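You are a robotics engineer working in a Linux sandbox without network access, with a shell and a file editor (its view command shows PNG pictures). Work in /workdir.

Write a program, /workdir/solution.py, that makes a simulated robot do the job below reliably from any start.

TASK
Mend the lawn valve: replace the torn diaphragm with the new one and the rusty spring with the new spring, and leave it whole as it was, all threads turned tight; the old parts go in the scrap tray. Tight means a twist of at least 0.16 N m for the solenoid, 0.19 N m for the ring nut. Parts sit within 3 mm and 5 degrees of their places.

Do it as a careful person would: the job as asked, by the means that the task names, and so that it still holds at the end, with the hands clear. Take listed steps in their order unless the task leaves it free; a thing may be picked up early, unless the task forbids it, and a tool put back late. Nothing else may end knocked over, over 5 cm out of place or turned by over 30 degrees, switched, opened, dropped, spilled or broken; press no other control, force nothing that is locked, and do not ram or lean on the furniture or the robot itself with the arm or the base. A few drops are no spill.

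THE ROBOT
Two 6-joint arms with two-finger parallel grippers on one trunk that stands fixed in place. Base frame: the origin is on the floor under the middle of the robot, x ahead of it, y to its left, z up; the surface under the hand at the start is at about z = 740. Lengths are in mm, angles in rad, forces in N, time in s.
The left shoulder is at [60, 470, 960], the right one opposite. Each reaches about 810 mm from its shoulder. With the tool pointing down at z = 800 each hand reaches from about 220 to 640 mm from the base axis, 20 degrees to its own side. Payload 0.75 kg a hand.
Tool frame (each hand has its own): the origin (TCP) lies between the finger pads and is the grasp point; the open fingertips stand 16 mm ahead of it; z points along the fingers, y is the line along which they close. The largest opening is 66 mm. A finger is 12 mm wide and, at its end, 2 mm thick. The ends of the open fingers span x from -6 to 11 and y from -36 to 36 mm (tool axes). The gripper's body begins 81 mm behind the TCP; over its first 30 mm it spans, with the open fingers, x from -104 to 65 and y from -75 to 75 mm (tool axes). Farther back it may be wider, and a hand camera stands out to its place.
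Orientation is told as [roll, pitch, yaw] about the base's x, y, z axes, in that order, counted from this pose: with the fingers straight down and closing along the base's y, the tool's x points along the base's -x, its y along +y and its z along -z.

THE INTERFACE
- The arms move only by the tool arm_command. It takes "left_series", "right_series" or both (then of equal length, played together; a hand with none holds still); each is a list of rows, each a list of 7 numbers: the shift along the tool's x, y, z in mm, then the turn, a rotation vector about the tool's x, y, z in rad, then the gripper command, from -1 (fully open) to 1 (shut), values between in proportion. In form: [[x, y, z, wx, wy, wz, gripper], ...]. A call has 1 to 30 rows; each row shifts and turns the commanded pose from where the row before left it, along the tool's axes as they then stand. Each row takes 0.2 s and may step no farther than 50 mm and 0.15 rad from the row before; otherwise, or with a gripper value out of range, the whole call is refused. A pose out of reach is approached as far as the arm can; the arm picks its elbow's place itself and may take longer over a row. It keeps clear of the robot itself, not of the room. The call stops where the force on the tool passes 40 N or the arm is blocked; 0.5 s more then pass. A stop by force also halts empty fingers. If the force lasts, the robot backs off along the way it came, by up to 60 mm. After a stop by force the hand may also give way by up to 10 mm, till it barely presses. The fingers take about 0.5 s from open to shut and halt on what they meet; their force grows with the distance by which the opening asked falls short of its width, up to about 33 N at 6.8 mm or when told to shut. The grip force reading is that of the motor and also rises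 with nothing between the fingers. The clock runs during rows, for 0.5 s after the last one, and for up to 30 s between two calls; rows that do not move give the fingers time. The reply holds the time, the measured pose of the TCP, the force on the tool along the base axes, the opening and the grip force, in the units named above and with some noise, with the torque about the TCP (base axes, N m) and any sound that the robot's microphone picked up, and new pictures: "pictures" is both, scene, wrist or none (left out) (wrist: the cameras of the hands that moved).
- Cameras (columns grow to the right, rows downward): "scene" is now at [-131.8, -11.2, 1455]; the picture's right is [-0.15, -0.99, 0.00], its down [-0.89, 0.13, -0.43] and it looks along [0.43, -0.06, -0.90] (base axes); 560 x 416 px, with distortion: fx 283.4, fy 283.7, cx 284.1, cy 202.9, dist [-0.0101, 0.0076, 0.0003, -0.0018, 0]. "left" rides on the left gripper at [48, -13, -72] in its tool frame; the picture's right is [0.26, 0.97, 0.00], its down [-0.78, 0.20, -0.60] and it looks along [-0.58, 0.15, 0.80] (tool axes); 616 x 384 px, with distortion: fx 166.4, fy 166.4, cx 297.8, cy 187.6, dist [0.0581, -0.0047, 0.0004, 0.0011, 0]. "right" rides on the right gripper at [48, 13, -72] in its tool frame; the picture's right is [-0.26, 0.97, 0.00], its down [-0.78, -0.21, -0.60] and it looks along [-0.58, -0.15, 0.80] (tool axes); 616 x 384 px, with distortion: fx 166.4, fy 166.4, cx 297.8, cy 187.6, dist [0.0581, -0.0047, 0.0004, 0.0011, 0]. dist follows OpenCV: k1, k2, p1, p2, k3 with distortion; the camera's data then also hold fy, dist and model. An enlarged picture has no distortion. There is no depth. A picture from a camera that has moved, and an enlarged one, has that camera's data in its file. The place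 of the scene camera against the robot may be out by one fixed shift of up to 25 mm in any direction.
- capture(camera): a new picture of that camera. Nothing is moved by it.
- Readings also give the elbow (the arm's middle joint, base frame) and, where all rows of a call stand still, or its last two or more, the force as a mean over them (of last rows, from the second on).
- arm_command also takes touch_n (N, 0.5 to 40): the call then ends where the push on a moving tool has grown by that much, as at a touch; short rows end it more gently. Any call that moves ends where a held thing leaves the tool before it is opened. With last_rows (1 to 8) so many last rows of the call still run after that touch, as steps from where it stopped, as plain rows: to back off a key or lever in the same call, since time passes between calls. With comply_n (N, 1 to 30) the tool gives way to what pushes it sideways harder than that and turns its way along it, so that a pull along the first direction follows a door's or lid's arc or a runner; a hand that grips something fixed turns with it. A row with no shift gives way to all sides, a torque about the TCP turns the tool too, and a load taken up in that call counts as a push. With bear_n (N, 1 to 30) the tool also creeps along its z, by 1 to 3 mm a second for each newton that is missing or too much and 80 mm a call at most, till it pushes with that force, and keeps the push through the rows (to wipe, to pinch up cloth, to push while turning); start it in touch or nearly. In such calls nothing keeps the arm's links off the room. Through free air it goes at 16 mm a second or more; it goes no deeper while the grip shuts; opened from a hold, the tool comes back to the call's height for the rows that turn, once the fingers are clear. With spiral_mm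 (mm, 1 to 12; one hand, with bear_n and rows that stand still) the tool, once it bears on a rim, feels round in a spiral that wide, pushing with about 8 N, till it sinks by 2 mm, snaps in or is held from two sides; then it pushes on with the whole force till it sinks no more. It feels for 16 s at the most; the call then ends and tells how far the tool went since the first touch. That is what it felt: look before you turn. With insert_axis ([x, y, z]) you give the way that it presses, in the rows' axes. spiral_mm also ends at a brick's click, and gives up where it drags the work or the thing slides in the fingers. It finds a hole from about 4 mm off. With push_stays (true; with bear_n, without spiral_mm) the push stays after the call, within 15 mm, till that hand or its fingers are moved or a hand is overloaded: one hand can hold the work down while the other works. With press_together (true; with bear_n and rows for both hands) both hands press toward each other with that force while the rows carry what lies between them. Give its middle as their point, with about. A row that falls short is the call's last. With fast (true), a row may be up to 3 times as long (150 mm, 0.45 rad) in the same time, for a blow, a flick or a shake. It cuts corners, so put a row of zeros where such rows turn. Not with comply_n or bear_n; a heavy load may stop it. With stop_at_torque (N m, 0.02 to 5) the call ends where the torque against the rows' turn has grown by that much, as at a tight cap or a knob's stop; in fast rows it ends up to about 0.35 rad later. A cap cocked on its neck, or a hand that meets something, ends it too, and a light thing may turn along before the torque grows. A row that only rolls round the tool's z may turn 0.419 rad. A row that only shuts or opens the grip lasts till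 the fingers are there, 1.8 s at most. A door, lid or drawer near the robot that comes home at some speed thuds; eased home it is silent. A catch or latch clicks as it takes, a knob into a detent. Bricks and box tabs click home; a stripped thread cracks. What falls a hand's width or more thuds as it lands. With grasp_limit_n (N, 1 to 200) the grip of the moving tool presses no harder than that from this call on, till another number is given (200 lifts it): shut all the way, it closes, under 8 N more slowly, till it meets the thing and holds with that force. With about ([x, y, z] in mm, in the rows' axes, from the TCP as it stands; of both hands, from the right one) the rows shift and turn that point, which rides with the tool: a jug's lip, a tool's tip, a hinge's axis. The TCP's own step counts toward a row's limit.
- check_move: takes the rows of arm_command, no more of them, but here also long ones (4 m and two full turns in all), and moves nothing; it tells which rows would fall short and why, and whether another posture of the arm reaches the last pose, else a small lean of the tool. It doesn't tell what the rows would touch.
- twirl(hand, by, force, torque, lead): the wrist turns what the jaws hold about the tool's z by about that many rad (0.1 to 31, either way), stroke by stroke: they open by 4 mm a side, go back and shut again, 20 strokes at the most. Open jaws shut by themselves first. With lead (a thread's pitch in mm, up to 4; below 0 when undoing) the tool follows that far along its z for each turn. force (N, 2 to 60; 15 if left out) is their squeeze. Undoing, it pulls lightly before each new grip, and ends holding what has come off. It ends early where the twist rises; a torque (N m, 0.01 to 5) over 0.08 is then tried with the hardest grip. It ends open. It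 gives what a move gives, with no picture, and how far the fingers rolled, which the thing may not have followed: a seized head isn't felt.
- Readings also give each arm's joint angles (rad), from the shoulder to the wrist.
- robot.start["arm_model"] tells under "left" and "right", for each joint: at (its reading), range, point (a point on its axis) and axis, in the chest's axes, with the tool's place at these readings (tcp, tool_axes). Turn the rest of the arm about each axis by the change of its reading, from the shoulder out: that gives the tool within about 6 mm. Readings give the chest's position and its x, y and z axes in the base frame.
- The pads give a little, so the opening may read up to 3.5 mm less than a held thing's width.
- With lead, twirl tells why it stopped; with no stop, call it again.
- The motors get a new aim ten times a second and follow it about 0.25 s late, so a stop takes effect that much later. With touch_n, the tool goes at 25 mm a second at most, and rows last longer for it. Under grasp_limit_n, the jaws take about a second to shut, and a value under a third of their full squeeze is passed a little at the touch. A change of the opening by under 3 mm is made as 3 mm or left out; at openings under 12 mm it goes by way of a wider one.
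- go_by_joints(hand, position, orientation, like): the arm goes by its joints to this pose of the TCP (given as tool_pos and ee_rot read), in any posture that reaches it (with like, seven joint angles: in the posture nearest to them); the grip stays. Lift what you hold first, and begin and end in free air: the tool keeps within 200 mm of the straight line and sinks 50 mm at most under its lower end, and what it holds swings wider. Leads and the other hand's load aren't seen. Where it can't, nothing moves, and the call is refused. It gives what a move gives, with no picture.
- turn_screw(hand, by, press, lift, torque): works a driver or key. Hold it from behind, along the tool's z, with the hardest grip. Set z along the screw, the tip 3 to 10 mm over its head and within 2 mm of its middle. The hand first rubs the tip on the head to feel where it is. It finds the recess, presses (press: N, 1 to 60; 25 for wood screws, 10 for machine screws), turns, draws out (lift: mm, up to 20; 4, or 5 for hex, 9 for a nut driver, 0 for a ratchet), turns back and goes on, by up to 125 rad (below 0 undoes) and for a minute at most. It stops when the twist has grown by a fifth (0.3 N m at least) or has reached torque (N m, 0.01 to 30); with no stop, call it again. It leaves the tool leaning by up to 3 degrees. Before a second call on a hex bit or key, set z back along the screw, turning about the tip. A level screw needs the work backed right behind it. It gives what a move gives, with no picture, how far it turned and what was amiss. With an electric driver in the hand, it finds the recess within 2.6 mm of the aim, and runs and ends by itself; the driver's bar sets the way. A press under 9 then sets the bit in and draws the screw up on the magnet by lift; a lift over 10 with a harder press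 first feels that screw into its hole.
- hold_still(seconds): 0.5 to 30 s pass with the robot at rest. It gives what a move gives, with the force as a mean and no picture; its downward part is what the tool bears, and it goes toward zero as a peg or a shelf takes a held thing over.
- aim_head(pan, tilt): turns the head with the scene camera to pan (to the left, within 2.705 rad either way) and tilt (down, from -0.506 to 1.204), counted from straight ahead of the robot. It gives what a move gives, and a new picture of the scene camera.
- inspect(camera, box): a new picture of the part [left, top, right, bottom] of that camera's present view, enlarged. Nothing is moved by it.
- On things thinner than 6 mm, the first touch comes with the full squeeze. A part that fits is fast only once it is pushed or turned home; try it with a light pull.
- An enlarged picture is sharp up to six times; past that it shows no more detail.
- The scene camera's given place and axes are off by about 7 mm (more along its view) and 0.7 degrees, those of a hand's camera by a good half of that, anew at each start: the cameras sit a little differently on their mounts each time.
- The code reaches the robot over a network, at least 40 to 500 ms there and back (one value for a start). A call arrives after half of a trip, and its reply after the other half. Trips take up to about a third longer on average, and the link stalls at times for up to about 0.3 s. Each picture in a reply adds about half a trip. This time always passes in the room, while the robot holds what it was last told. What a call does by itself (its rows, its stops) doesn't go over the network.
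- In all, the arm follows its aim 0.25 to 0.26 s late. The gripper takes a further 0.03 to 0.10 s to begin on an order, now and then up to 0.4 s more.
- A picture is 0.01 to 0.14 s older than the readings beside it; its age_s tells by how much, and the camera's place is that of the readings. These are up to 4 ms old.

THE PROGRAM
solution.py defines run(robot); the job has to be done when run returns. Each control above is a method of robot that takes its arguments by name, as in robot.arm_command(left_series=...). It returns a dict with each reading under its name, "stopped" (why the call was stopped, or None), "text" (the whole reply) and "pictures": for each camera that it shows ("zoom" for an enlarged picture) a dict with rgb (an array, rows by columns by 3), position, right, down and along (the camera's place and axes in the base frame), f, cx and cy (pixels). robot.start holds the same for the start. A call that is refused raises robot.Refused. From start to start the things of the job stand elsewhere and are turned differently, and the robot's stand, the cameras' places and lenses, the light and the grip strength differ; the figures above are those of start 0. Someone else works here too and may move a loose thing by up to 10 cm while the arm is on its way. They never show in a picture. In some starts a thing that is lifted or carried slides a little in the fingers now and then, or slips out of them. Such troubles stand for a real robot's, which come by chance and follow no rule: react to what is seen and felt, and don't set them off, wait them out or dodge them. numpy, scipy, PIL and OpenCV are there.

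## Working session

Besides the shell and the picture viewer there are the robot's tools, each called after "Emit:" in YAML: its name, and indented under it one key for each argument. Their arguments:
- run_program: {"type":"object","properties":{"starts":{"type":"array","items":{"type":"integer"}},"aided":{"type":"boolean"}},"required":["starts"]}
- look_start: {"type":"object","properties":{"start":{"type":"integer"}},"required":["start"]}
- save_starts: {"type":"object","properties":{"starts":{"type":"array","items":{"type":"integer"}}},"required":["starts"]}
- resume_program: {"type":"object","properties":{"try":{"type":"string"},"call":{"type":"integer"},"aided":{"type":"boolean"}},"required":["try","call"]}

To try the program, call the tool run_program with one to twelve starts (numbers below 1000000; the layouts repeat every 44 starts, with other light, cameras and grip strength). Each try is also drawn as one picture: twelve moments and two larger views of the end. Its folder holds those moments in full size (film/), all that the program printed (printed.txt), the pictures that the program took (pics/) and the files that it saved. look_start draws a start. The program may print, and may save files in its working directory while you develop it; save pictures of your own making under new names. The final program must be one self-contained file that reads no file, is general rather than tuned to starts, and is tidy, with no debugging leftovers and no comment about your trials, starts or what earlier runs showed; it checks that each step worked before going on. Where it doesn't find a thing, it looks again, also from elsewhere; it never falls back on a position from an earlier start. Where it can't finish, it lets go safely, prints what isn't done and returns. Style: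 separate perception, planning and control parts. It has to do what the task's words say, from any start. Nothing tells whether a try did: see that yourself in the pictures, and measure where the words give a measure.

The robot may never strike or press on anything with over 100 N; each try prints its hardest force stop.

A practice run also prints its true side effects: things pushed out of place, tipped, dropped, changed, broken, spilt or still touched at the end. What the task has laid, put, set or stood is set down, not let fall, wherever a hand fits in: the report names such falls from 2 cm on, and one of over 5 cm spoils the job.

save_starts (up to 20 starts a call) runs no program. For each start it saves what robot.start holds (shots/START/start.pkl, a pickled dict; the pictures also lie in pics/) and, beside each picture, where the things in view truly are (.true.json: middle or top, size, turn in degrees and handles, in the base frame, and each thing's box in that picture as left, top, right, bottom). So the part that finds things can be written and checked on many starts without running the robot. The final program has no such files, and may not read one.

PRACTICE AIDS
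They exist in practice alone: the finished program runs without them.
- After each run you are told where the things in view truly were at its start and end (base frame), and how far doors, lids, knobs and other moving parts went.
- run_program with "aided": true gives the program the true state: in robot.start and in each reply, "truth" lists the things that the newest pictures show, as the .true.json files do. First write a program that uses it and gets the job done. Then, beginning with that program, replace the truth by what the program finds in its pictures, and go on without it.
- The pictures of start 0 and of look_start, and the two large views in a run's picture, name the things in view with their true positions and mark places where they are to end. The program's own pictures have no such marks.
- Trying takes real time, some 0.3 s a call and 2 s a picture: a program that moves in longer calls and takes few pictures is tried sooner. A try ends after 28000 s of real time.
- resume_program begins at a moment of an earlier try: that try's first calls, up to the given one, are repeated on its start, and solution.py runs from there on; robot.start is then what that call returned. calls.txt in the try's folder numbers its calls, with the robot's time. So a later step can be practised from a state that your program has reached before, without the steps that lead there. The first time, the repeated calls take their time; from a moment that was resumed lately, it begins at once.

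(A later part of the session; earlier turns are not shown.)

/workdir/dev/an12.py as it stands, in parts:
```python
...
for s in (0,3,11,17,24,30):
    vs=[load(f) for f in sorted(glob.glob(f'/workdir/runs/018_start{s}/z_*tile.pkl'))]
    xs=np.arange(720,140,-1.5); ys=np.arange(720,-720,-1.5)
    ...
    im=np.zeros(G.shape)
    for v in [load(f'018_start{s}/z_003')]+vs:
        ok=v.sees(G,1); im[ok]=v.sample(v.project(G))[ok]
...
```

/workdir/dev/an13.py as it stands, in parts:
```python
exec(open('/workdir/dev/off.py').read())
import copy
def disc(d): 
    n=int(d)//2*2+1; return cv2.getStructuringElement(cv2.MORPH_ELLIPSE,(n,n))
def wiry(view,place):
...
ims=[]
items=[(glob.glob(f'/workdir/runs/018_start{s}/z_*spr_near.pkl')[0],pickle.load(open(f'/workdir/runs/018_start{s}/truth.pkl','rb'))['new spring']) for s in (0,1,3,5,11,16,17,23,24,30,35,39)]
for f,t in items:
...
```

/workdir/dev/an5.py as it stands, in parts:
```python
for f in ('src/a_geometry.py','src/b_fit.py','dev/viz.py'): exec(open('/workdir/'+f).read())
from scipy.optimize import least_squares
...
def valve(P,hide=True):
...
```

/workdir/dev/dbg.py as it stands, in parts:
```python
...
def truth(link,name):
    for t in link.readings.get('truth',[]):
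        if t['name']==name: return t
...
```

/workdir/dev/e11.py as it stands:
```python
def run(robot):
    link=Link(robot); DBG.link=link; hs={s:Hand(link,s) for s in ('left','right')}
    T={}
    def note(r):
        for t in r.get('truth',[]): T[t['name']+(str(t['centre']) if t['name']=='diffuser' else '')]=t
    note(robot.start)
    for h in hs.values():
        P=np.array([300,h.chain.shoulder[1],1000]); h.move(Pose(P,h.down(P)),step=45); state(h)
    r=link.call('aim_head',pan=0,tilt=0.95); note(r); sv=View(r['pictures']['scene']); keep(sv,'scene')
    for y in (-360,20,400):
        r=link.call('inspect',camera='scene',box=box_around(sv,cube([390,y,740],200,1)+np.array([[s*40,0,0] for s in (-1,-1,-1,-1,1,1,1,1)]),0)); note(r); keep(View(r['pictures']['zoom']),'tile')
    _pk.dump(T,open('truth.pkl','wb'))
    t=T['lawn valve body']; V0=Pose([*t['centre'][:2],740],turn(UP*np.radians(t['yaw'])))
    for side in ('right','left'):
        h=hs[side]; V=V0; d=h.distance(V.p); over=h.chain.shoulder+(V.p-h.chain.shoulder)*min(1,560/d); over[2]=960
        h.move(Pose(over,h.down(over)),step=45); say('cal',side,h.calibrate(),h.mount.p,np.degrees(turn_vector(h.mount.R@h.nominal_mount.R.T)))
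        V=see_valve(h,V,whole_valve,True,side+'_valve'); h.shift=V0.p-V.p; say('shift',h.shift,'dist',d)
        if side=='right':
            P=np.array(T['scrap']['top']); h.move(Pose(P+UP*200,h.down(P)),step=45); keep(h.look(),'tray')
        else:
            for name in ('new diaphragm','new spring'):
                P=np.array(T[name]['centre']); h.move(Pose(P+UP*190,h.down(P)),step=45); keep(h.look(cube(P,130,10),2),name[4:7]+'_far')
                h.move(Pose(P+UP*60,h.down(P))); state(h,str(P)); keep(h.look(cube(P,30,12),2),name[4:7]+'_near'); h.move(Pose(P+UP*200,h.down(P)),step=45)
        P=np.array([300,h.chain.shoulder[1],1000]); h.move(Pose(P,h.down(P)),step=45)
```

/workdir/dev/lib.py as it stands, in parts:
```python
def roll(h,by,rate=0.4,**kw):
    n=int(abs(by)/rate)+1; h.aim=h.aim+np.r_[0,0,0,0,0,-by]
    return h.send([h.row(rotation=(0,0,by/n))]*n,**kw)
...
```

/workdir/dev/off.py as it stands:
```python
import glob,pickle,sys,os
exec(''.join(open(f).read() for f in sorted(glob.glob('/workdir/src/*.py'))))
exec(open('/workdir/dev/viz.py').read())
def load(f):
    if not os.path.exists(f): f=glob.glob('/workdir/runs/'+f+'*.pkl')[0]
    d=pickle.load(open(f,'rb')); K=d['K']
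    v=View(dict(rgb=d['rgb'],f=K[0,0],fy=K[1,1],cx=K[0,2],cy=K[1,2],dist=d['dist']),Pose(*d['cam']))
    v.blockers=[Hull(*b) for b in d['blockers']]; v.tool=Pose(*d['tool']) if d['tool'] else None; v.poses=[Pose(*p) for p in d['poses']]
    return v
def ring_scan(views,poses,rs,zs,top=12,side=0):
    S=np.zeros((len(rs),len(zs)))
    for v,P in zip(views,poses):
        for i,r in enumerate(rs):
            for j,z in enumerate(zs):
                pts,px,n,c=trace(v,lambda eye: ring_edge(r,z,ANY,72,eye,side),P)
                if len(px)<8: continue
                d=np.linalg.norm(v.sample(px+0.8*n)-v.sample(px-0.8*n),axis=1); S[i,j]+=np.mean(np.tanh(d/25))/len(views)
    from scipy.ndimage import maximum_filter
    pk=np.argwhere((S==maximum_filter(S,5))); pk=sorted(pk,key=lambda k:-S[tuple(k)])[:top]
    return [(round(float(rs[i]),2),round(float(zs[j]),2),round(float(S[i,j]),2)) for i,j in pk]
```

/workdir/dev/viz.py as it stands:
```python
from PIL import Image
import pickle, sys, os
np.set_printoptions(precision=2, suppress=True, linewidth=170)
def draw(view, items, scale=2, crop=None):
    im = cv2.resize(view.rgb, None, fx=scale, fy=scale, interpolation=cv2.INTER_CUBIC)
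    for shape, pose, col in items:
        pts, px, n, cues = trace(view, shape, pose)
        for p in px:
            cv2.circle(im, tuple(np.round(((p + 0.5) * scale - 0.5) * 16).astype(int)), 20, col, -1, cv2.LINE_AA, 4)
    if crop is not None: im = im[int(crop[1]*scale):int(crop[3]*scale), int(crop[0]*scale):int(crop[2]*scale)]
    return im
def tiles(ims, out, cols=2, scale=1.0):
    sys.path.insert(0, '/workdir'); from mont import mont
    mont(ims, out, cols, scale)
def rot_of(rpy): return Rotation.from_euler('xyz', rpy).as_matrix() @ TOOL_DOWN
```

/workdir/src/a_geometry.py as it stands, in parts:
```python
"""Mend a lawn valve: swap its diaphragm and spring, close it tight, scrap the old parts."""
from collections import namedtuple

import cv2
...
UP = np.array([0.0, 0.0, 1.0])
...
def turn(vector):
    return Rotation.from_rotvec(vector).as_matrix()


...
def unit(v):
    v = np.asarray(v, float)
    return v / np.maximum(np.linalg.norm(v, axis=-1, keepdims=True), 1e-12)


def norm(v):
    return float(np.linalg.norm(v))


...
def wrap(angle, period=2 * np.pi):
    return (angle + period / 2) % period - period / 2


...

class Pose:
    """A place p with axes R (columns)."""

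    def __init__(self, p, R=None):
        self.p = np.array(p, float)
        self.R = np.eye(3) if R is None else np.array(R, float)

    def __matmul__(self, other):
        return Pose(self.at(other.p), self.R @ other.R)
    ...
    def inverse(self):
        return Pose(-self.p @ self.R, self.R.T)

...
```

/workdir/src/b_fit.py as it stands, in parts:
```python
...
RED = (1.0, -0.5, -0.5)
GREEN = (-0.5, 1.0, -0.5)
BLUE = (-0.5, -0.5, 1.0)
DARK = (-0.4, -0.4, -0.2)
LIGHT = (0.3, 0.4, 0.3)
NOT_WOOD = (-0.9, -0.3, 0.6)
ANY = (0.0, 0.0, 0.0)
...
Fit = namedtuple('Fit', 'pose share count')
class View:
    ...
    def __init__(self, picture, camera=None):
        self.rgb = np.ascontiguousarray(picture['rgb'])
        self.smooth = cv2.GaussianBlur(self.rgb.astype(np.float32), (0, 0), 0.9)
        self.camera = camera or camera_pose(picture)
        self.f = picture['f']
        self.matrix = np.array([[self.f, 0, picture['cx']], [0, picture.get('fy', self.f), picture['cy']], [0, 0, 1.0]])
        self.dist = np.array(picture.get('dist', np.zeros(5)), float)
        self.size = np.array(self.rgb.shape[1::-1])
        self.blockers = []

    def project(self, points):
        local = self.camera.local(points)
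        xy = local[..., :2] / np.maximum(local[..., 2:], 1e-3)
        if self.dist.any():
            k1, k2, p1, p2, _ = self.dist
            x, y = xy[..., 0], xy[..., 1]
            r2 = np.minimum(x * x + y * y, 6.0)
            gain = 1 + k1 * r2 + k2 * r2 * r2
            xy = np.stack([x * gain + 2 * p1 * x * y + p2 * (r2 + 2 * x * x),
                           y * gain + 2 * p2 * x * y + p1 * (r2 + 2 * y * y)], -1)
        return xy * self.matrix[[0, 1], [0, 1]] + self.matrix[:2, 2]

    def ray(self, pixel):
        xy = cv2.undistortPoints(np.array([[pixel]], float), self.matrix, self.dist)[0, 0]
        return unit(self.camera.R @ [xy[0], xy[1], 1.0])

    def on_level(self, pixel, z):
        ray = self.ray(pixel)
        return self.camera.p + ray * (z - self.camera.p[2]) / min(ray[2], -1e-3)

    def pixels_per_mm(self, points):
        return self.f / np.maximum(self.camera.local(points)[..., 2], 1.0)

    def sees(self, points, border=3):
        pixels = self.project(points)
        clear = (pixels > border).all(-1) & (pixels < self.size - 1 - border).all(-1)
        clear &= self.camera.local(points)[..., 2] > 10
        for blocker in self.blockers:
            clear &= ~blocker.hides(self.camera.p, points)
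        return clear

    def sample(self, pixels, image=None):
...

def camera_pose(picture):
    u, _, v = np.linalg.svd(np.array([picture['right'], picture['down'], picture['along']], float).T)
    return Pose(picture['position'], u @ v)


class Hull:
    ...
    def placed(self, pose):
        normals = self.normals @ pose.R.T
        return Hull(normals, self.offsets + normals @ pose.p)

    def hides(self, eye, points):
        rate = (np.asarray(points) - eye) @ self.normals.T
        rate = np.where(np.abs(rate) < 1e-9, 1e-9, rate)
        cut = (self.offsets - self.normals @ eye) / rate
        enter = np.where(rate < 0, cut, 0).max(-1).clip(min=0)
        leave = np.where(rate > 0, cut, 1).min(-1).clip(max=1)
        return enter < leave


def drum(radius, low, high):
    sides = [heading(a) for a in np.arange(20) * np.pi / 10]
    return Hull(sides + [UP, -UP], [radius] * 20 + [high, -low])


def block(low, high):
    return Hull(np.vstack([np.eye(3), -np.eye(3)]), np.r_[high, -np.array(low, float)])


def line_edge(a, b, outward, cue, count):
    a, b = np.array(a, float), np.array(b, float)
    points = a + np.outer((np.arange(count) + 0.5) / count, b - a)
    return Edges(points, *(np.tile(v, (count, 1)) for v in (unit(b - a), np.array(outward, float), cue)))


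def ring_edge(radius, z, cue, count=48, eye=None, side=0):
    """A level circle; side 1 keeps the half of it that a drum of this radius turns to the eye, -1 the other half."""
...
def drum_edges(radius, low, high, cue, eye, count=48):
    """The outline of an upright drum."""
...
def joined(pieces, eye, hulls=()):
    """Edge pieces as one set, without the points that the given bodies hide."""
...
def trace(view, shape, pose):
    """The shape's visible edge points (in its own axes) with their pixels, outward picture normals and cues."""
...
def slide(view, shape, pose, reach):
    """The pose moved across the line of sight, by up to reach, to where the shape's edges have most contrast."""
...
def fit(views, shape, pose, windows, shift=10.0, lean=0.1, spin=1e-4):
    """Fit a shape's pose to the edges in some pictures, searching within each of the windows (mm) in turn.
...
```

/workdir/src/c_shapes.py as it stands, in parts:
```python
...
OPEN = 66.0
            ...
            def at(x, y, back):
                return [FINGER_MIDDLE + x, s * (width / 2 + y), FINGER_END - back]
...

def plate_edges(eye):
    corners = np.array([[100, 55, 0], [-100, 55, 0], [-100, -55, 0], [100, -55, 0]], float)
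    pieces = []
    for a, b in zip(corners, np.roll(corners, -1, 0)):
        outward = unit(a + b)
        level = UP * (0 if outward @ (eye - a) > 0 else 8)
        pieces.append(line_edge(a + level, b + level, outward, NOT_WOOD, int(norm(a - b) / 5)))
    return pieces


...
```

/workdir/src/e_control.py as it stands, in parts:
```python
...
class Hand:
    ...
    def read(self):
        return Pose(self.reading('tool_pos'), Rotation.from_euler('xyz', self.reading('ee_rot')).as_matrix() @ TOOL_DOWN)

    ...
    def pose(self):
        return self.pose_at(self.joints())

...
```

View /workdir/view/a.png

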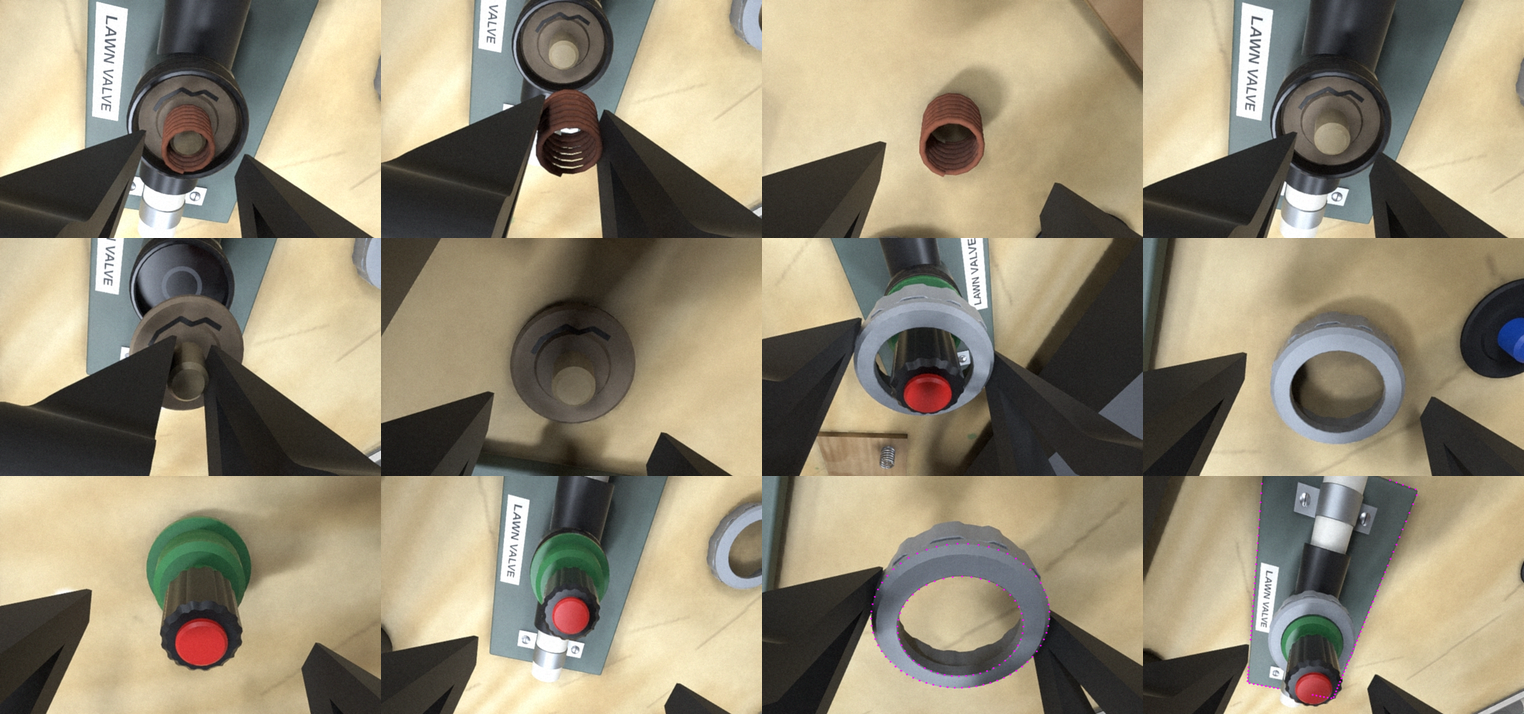

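```bash
cd /workdir && python3 - <<'EOF'
s=open('src/a_geometry.py').read()
s=s.replace('from collections import namedtuple\n','import copy\nfrom collections import namedtuple\n')
s=s.replace('''class Pose:''','''def ramp(value, start, end):
    return np.clip((value - start) / (end - start), 0, 1)


def corners(middle, half):
    return middle + np.array([[x, y, z] for x in (-1, 1) for y in (-1, 1) for z in (-1, 1)]) * half


def at_height(place, z):
    return np.array([place[0], place[1], z], float)


def apart(a, b):
    """Distance on the level."""
    return np.linalg.norm((np.asarray(a) - b)[..., :2], axis=-1)


def tipped(tilt, toward):
    """Axes whose z leans toward a heading and whose y stays level."""
    return turn(UP * toward) @ turn([0, tilt, 0])


class Pose:''')
open('src/a_geometry.py','w').write(s)

s=open('src/b_fit.py').read()
s=s.replace('''        self.blockers = []

    def project''','''        self.blockers = []

    def in_axes_of(self, pose):
        view, back = copy.copy(self), pose.inverse()
        view.camera, view.blockers = back @ self.camera, [hull.placed(back) for hull in self.blockers]
        return view

    def wires(self, place):
        """The view, showing light wherever it has the fine stripes that a coil of bright wire at this place makes."""
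        scale = min(float(self.pixels_per_mm(place)), 20.0)
        grey = np.log(cv2.GaussianBlur(self.rgb.astype(np.float32).mean(2), (0, 0), max(0.7, 0.15 * scale)) + 15)
        slope = np.hypot(cv2.Sobel(grey, -1, 1, 0), cv2.Sobel(grey, -1, 0, 1)) * scale / 8
        slope = cv2.morphologyEx(slope, cv2.MORPH_CLOSE, disc(scale))
        slope = cv2.morphologyEx(slope, cv2.MORPH_OPEN, disc(1.25 * scale))
        view = copy.copy(self)
        view.smooth = cv2.GaussianBlur(np.dstack([255 * np.tanh((slope / 0.28) ** 2)] * 3), (0, 0), 1.2)
        return view

    def project''')
s=s.replace('''def camera_pose(picture):''','''def disc(radius):
    return cv2.getStructuringElement(cv2.MORPH_ELLIPSE, (2 * max(int(radius), 1) + 1,) * 2)


def camera_pose(picture):''')
s=s.replace('''    def hides(self, eye, points):''','''    def gap(self, points):
        return float((points @ self.normals.T - self.offsets).max(-1).min())

    def hides(self, eye, points):''')
s=s.replace('''    def on_level(self, pixel, z):
        ray = self.ray(pixel)
        return self.camera.p + ray * (z - self.camera.p[2]) / min(ray[2], -1e-3)

''','')
s=s.replace('''    def ray(self, pixel):
        xy = cv2.undistortPoints(np.array([[pixel]], float), self.matrix, self.dist)[0, 0]
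        return unit(self.camera.R @ [xy[0], xy[1], 1.0])

''','')
open('src/b_fit.py','w').write(s)

s=open('src/c_shapes.py').read()
i=s.index('def plate_edges')
s=s[:i]+'''PLATE = np.array([100.0, 55.0, 8.0])     # half length, half width, thickness
TRAY = np.array([75.0, 55.0, 28.0])
TRAY_FLOOR = 4.0
VALVE_HEIGHT = 137.0
BODY_HULLS = [drum(27, 0, 70), block([-102, -17, 0], [102, 17, 48])]
TOP_HULLS = [drum(31, 58, 80), drum(20, 78, 101), drum(14.5, 97, 133)]


def plate_shape(eye):
    ends = np.array([[1, 1, 0], [-1, 1, 0], [-1, -1, 0], [1, -1, 0]]) * PLATE
    pieces = []
    for a, b in zip(ends, np.roll(ends, -1, 0)):
        outward = unit(a + b)
        level = UP * (0 if outward @ (eye - a) > 0 else PLATE[2])
        pieces.append(line_edge(a + level, b + level, outward, NOT_WOOD, int(norm(a - b) / 5)))
    return joined(pieces, eye, BODY_HULLS + TOP_HULLS)


def cap_shape(eye):
    """The solenoid's red cap, in the axes of the valve."""
    return joined(drum_edges(8.4, VALVE_HEIGHT - 3, VALVE_HEIGHT, RED, eye, 36), eye)


def whole_valve_shape(eye):
    return joined([plate_shape(eye), cap_shape(eye)], eye)


def diaphragm_shape(stem_cue):
    def shape(eye):
        brim = joined(drum_edges(22, 0.5, 2.5, DARK, eye, 64), eye, [drum(8, 4, 19)])
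        stem = joined(drum_edges(7.1, 4, 17.5, stem_cue, eye, 36), eye, [drum(22, 0, 2.5)])
        return joined([brim, stem], eye)
    return shape


def spring_shape(cue):
    return lambda eye: joined(drum_edges(9.6, 0.8, 22.2, cue, eye), eye)


def bonnet_shape(eye):
    flange = joined(drum_edges(24.5, 6.5, 10, GREEN, eye, 72), eye, [drum(19.5, 10, 37), drum(15, 37, 69)])
    return joined([flange] + drum_edges(8.4, 70, 73, RED, eye, 36), eye)


def nut_shape(eye):
    return joined([ring_edge(20.3, 20, ANY), ring_edge(29, 18, ANY, 64)], eye)


def squashed(shape, factor):
    def narrower(eye):
        edges = shape(eye / [1, factor, 1])
        return edges._replace(points=edges.points * [1, factor, 1], tangents=edges.tangents * [1, factor, 1])
    return narrower


def shares(rgb):
    """The red, green and blue share of each pixel's light."""
    return np.moveaxis(rgb / (rgb.sum(-1, keepdims=True) + 30), -1, 0)


def blue(rgb):
    r, g, b = shares(rgb)
    return ramp(b - np.maximum(r, g), 0.05, 0.15)


def green(rgb):
    r, g, b = shares(rgb)
    return ramp(g - np.maximum(r, b), 0.03, 0.09)


def red(rgb):
    r, g, b = shares(rgb)
    return ramp(r - g - 1.5 * np.abs(g - b), 0.04, 0.1)


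def rust(rgb):
    r, g, b = shares(rgb)
    return ramp(r - g - np.abs(g - b), 0.03, 0.08)


def grey(rgb):
    """Much less warm than the wood in the picture, and not merely blown out."""
    r, _, b = shares(rgb)
    wood = max(np.percentile(r - b, 80), 0.05)
    return ramp(r - b, 0.75 * wood, 0.45 * wood) * ramp(rgb.max(-1), 250, 235)


def bare_wood(rgb):
    """True where a picture shows the wood that most of it shows: the bench."""
    r, g, b = shares(rgb)
    hue, light = (r - g) / np.maximum(r - b, 0.01), rgb.sum(-1)
    woody = (r - b > 0.06) & (hue > 0.05) & (hue < 0.7)
    if woody.mean() < 0.03:
        return np.zeros_like(woody)
    return (woody & (np.abs(hue - np.median(hue[woody])) < 0.13) & (r - b > 0.55 * np.median((r - b)[woody]))
            & (light > 0.35 * np.median(light[woody])))


# tint: picks out its colour, within patch mm; pinch: the height at which it is gripped; width: what the grip then reads;
# opening, force: of the fingers for it; seat, entry: its foot's height in the valve, and where it first meets the valve;
# tilts: how else than upright it can lie.
Part = namedtuple('Part', 'name shape tint patch radius height pinch width opening force seat entry tilts')

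NUT = Part('ring nut', nut_shape, grey, 30, 30, 20, 9, 58.3, OPEN, 30, 60, 101, ())
BONNET = Part('bonnet', bonnet_shape, green, 20, 24.5, 73, 45, 26.6, 48, 30, 64, 70, ())
OLD_SPRING = Part('rusty spring', spring_shape(DARK), rust, 10, 9.6, 23, 13, 18.9, 36, 12, 64, 79, (np.pi / 2,))
NEW_SPRING = OLD_SPRING._replace(name='new spring', shape=spring_shape(LIGHT), tint=grey)
OLD_DIAPHRAGM = Part('torn diaphragm', diaphragm_shape(LIGHT), grey, 22, 22, 19, 12.5, 11.3, 28, 12, 60, 70, (0.35,))
NEW_DIAPHRAGM = OLD_DIAPHRAGM._replace(name='new diaphragm', shape=diaphragm_shape(BLUE), tint=blue, patch=8)
SPRINGS = (OLD_SPRING, NEW_SPRING)
DIAPHRAGMS = (OLD_DIAPHRAGM, NEW_DIAPHRAGM)
STEM_WIDTH = 14.2
'''
open('src/c_shapes.py','w').write(s)

open('src/d_find.py','w').write('''

# ======================================================================== perception: finding things

class Chart:
    """A grid over the part of the bench that the arms can get at, onto which pictures are laid flat."""

    def __init__(self, level, cell):
        self.cell = cell
        x, y = np.meshgrid(np.arange(120, 760, cell), np.arange(-760, 760, cell), indexing='ij')
        self.points = np.stack([x, y, np.full(x.shape, level)], -1).astype(float)

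    def lay(self, view, tint, unseen=0.0):
        seen = view.sees(self.points) & (view.pixels_per_mm(self.points) > 0.2)
        layer = np.full(seen.shape, unseen, np.float32)
        if seen.any():
            layer[seen] = view.sample(view.project(self.points[seen]), tint(view.smooth).astype(np.float32))
        return layer

    def offsets(self, reach):
        steps = np.arange(-int(reach / self.cell), int(reach / self.cell) + 1) * self.cell
        return np.meshgrid(steps, steps, indexing='ij')

    @staticmethod
    def stands_out(layer, inside, around):
        kernel = inside / inside.sum() - around / around.sum()
        return cv2.filter2D(layer, -1, kernel.astype(np.float32), borderType=cv2.BORDER_REPLICATE)

    def peaks(self, score, least, spacing):
        """Cells of the score's local maxima, best first."""
        cells = np.argwhere((score >= cv2.dilate(score, disc(spacing / self.cell))) & (score > least))
        return sorted(map(tuple, cells), key=lambda cell: -score[cell])


def oblongs(view, tint, size, level):
    """Likely poses of a flat oblong of this half length, half width and height, best first."""
    chart = Chart(level + size[2], 4.0)
    layer = chart.lay(view, tint, unseen=0.4)
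    x, y = chart.offsets(norm(size[:2]) + 45)
    yaws, scores = np.arange(24) * np.pi / 24, []
    for c, s in zip(np.cos(yaws), np.sin(yaws)):
        outside = np.maximum(np.abs(c * x + s * y) - size[0], np.abs(c * y - s * x) - size[1])
        scores.append(chart.stands_out(layer, outside < 0, (outside > 4) & (outside < 30)))
    return [Pose(at_height(chart.points[cell], level), turn(UP * yaws[np.argmax([s[cell] for s in scores])]))
            for cell in chart.peaks(np.max(scores, 0), 0.3, 50)]


def patches(view, part, level):
    """Places on a level where a patch of the part's colour and size stands out, best first."""
    chart = Chart(level + min(part.height / 2, 12), 2.0)
    radius = np.hypot(*chart.offsets(part.patch + 22))
    score = chart.stands_out(chart.lay(view, part.tint), radius < 0.85 * part.patch, radius > part.patch + 8)
    return [at_height(chart.points[cell], level) for cell in chart.peaks(score, 0.15, part.patch + 8)]


def fit_whole_valve(view, guess):
    """The pose of the closed valve, from a camera whose own pose is but roughly known."""
    starts = (guess, slide(view, plate_shape, guess, 35))
    return max((fit([view], whole_valve_shape, start, (12, 6, 3, 1.5, 1.5), 20, 0.1, 0.1) for start in starts),
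               key=lambda found: found.share)


def fit_plate(view, guess, reach):
    """Where the valve stands on its known level; the share is zero unless edges in both directions fix it."""
    start = slide(view, plate_shape, guess, reach)
    start = Pose(view.camera.p + (start.p - view.camera.p) * (guess.p - view.camera.p)[2] / (start.p - view.camera.p)[2], guess.R)
    found = fit([view], plate_shape, start, (max(reach / 2, 4), 4, 2, 1.5), (20, 20, 0.01), 1e-4, 0.2)
    on_ends = np.abs(trace(view, plate_shape, found.pose)[0][:, 0]) > PLATE[0] - 0.1
    return found if min(on_ends.sum(), (~on_ends).sum()) >= 8 else found._replace(share=0.0)


def middle_of(part, pose):
    return pose.at(UP * part.height / 2)


def suited(views, part, pose):
    return [view.wires(middle_of(part, pose)) if part is NEW_SPRING else view for view in views]


def fit_part(views, part, guess, reach):
    """The pose of a part that lies within reach of a guess: as guessed, upright, or in any way that it can lie."""
    views, middle = suited(views, part, guess), middle_of(part, guess)
    others = [tipped(tilt, toward) for tilt in part.tilts for toward in np.arange(7) * 2 * np.pi / 7]
    best = Fit(guess, 0.0, 0)
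    for attitude in [guess.R] + [np.eye(3)] * (guess.tilt > 0.05) + others:
        start = slide(views[0], part.shape, Pose(middle - attitude[:, 2] * part.height / 2, attitude), reach)
        found = fit(views, part.shape, start, (4, 2, 1.2, 0.8), 6.0, 0.15)
        if found.pose.tilt < 0.1:
            found = fit(views, part.shape, Pose(middle_of(part, found.pose) - UP * part.height / 2), (1.5, 0.8), 6.0, 0.01)
        if found.count >= 25 and found.share > best.share + (0.06 if best.pose.tilt < 0.1 else 0):
            best = found
        if best.share > 0.85:
            break
    return best


def fit_held(view, part, held, width):
    """A held part's pose in the tool's axes, near where it was last; the fingers keep it midway between them."""
    view, = suited([view.in_axes_of(view.tool)], part, held)
    shape = squashed(part.shape, (width + 0.9) / STEM_WIDTH) if part in DIAPHRAGMS else part.shape
    found = fit([view], shape, held, (2.5, 1.5, 0.8), (1.5, 0.3, 1.0), (0.01, 0.04))
    if found.share < 0.7:
        for tilt in (0, -0.2, 0.2):
            start = held @ Pose(UP * part.pinch) @ Pose(np.zeros(3), turn([0, tilt, 0])) @ Pose(-UP * part.pinch)
            other = fit([view], shape, slide(view, shape, start, 10), (4, 2, 1.2, 0.8), (4, 1, 4), (0.02, 0.2))
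            if other.share > found.share + 0.15:
                found = other
    return found
''')
EOF
cat > dev/an14.py <<'EOF'
exec(open('/workdir/dev/off.py').read())
import time
for s in (0,1,3,5,11,16,17,23,24,30,35,39):
    T=pickle.load(open(f'/workdir/runs/018_start{s}/truth.pkl','rb'))
    sc=load(f'018_start{s}/z_003'); vs=[load(f) for f in sorted(glob.glob(f'/workdir/runs/018_start{s}/z_*tile.pkl'))]
    t0=time.time(); c=oblongs(sc,grey,PLATE,740); tv=np.array(T['lawn valve body']['centre'][:2]); t1=time.time()
    out='%2d valve %s'%(s,[int(norm(p.p[:2]-tv)) for p in c[:4]])
    F=fit_whole_valve(vs[1],c[0]); out+=' fit %.2f %s dyaw %.0f'%(F.share,(F.pose.p-[*tv,740]).round(),np.degrees(wrap(F.pose.yaw-np.radians(T['lawn valve body']['yaw']),np.pi)))
    off=F.pose.p-[*tv,740]
    c=oblongs(sc,red,TRAY,740); out+=' tray %s %.0f'%([int(norm(p.p[:2]-T['scrap']['top'][:2])) for p in c[:4]],np.degrees(wrap(c[0].yaw-np.radians(T['scrap']['yaw']),np.pi)))
    t2=time.time()
    for part in (NEW_DIAPHRAGM,NEW_SPRING):
        tc=np.array(T[part.name]['centre'][:2]) if part.name in T else np.zeros(2)
        out+=' | '+part.name[4:7]+' '+' '.join(str([int(norm(p[:2]-tc)) for p in patches(v,part,740)[:7]]) for v in vs[:0:-1])
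    print(out,'t %.2f %.2f'%(t1-t0,(time.time()-t2)/4))
EOF
python3 dev/an14.py
```

```text
 0 valve [25, 348, 398, 471] fit 0.94 [ 13. -10.  12.] dyaw -1 tray [20] 2 | dia [] [23] | spr [24, 190, 139, 473, 82, 395, 353] [24, 190, 340, 579, 167, 169, 171] t 0.15 0.06
 1 valve [41, 294, 748, 475] fit 1.00 [ 25. -26.   9.] dyaw -0 tray [42] 3 | dia [44] [44, 548] | spr [38, 186, 188, 245, 392, 163, 389] [36, 184, 186, 188, 499, 343, 435] t 0.14 0.06
 3 valve [17, 303, 364, 322] fit 0.93 [15.  8. -6.] dyaw 0 tray [19] 0 | dia [] [] | spr [24, 239, 362, 396, 226, 443, 206] [239, 117, 392, 668, 574, 274, 569] t 0.17 0.06
 5 valve [18, 265, 326, 466] fit 0.91 [ -8.   3. -16.] dyaw 0 tray [23] -3 | dia [18] [] | spr [20, 143, 66, 389, 226, 322, 241] [183, 546, 609, 505, 348, 348, 174] t 0.16 0.06
11 valve [30, 431, 315, 367] fit 1.00 [21.  6.  6.] dyaw -0 tray [21] 1 | dia [33] [33] | spr [24, 62, 147, 84, 202, 207, 431] [26, 84, 202, 209, 172, 482, 104] t 0.14 0.05
16 valve [36, 328, 496, 692] fit 1.00 [25.  9.  5.] dyaw -0 tray [23] 1 | dia [32] [] | spr [33, 270, 288, 183, 479, 120, 370] [33, 270, 389, 77, 467, 397, 358] t 0.14 0.05
17 valve [22, 252, 303, 674] fit 0.90 [-12.  17.  -1.] dyaw 1 tray [30] 3 | dia [19, 20, 566] [279, 327, 313, 378] | spr [166, 228, 241, 336, 526, 190, 156] [16, 182, 377, 336, 386, 289, 321] t 0.14 0.05
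23 valve [27, 314, 296, 245] fit 0.89 [ -4.  24. -18.] dyaw 1 tray [42] -3 | dia [23] [] | spr [21, 80, 80, 192, 318, 247, 399] [548, 192, 447, 450, 162, 546, 247] t 0.14 0.06
24 valve [10, 369, 311, 284] fit 0.91 [ 3. -9.  0.] dyaw 0 tray [5] -3 | dia [11] [] | spr [10, 102, 100, 100, 413, 205, 137] [15, 544, 569, 496, 339, 479, 625] t 0.14 0.05
30 valve [8, 650, 813, 325] fit 1.00 [ 21.   5. -13.] dyaw 0 tray [12] 2 | dia [10] [] | spr [147, 11, 265, 240, 204, 262, 314] [203, 492, 365, 492, 309, 616, 200] t 0.14 0.05
35 valve [4, 258, 208, 341] fit 0.91 [-3. -7. -8.] dyaw 0 tray [11, 347] 2 | dia [9, 7, 5] [11] | spr [8, 72, 70, 69, 176, 209, 389] [12, 71, 306, 487, 489, 176, 579] t 0.14 0.06
39 valve [10, 701, 625, 497] fit 0.85 [ 11.  -7. -10.] dyaw 0 tray [5, 418] 3 | dia [10] [] | spr [12, 179, 103, 285, 306, 105, 302] [279, 569, 572, 173, 579, 228, 225] t 0.14 0.05
```

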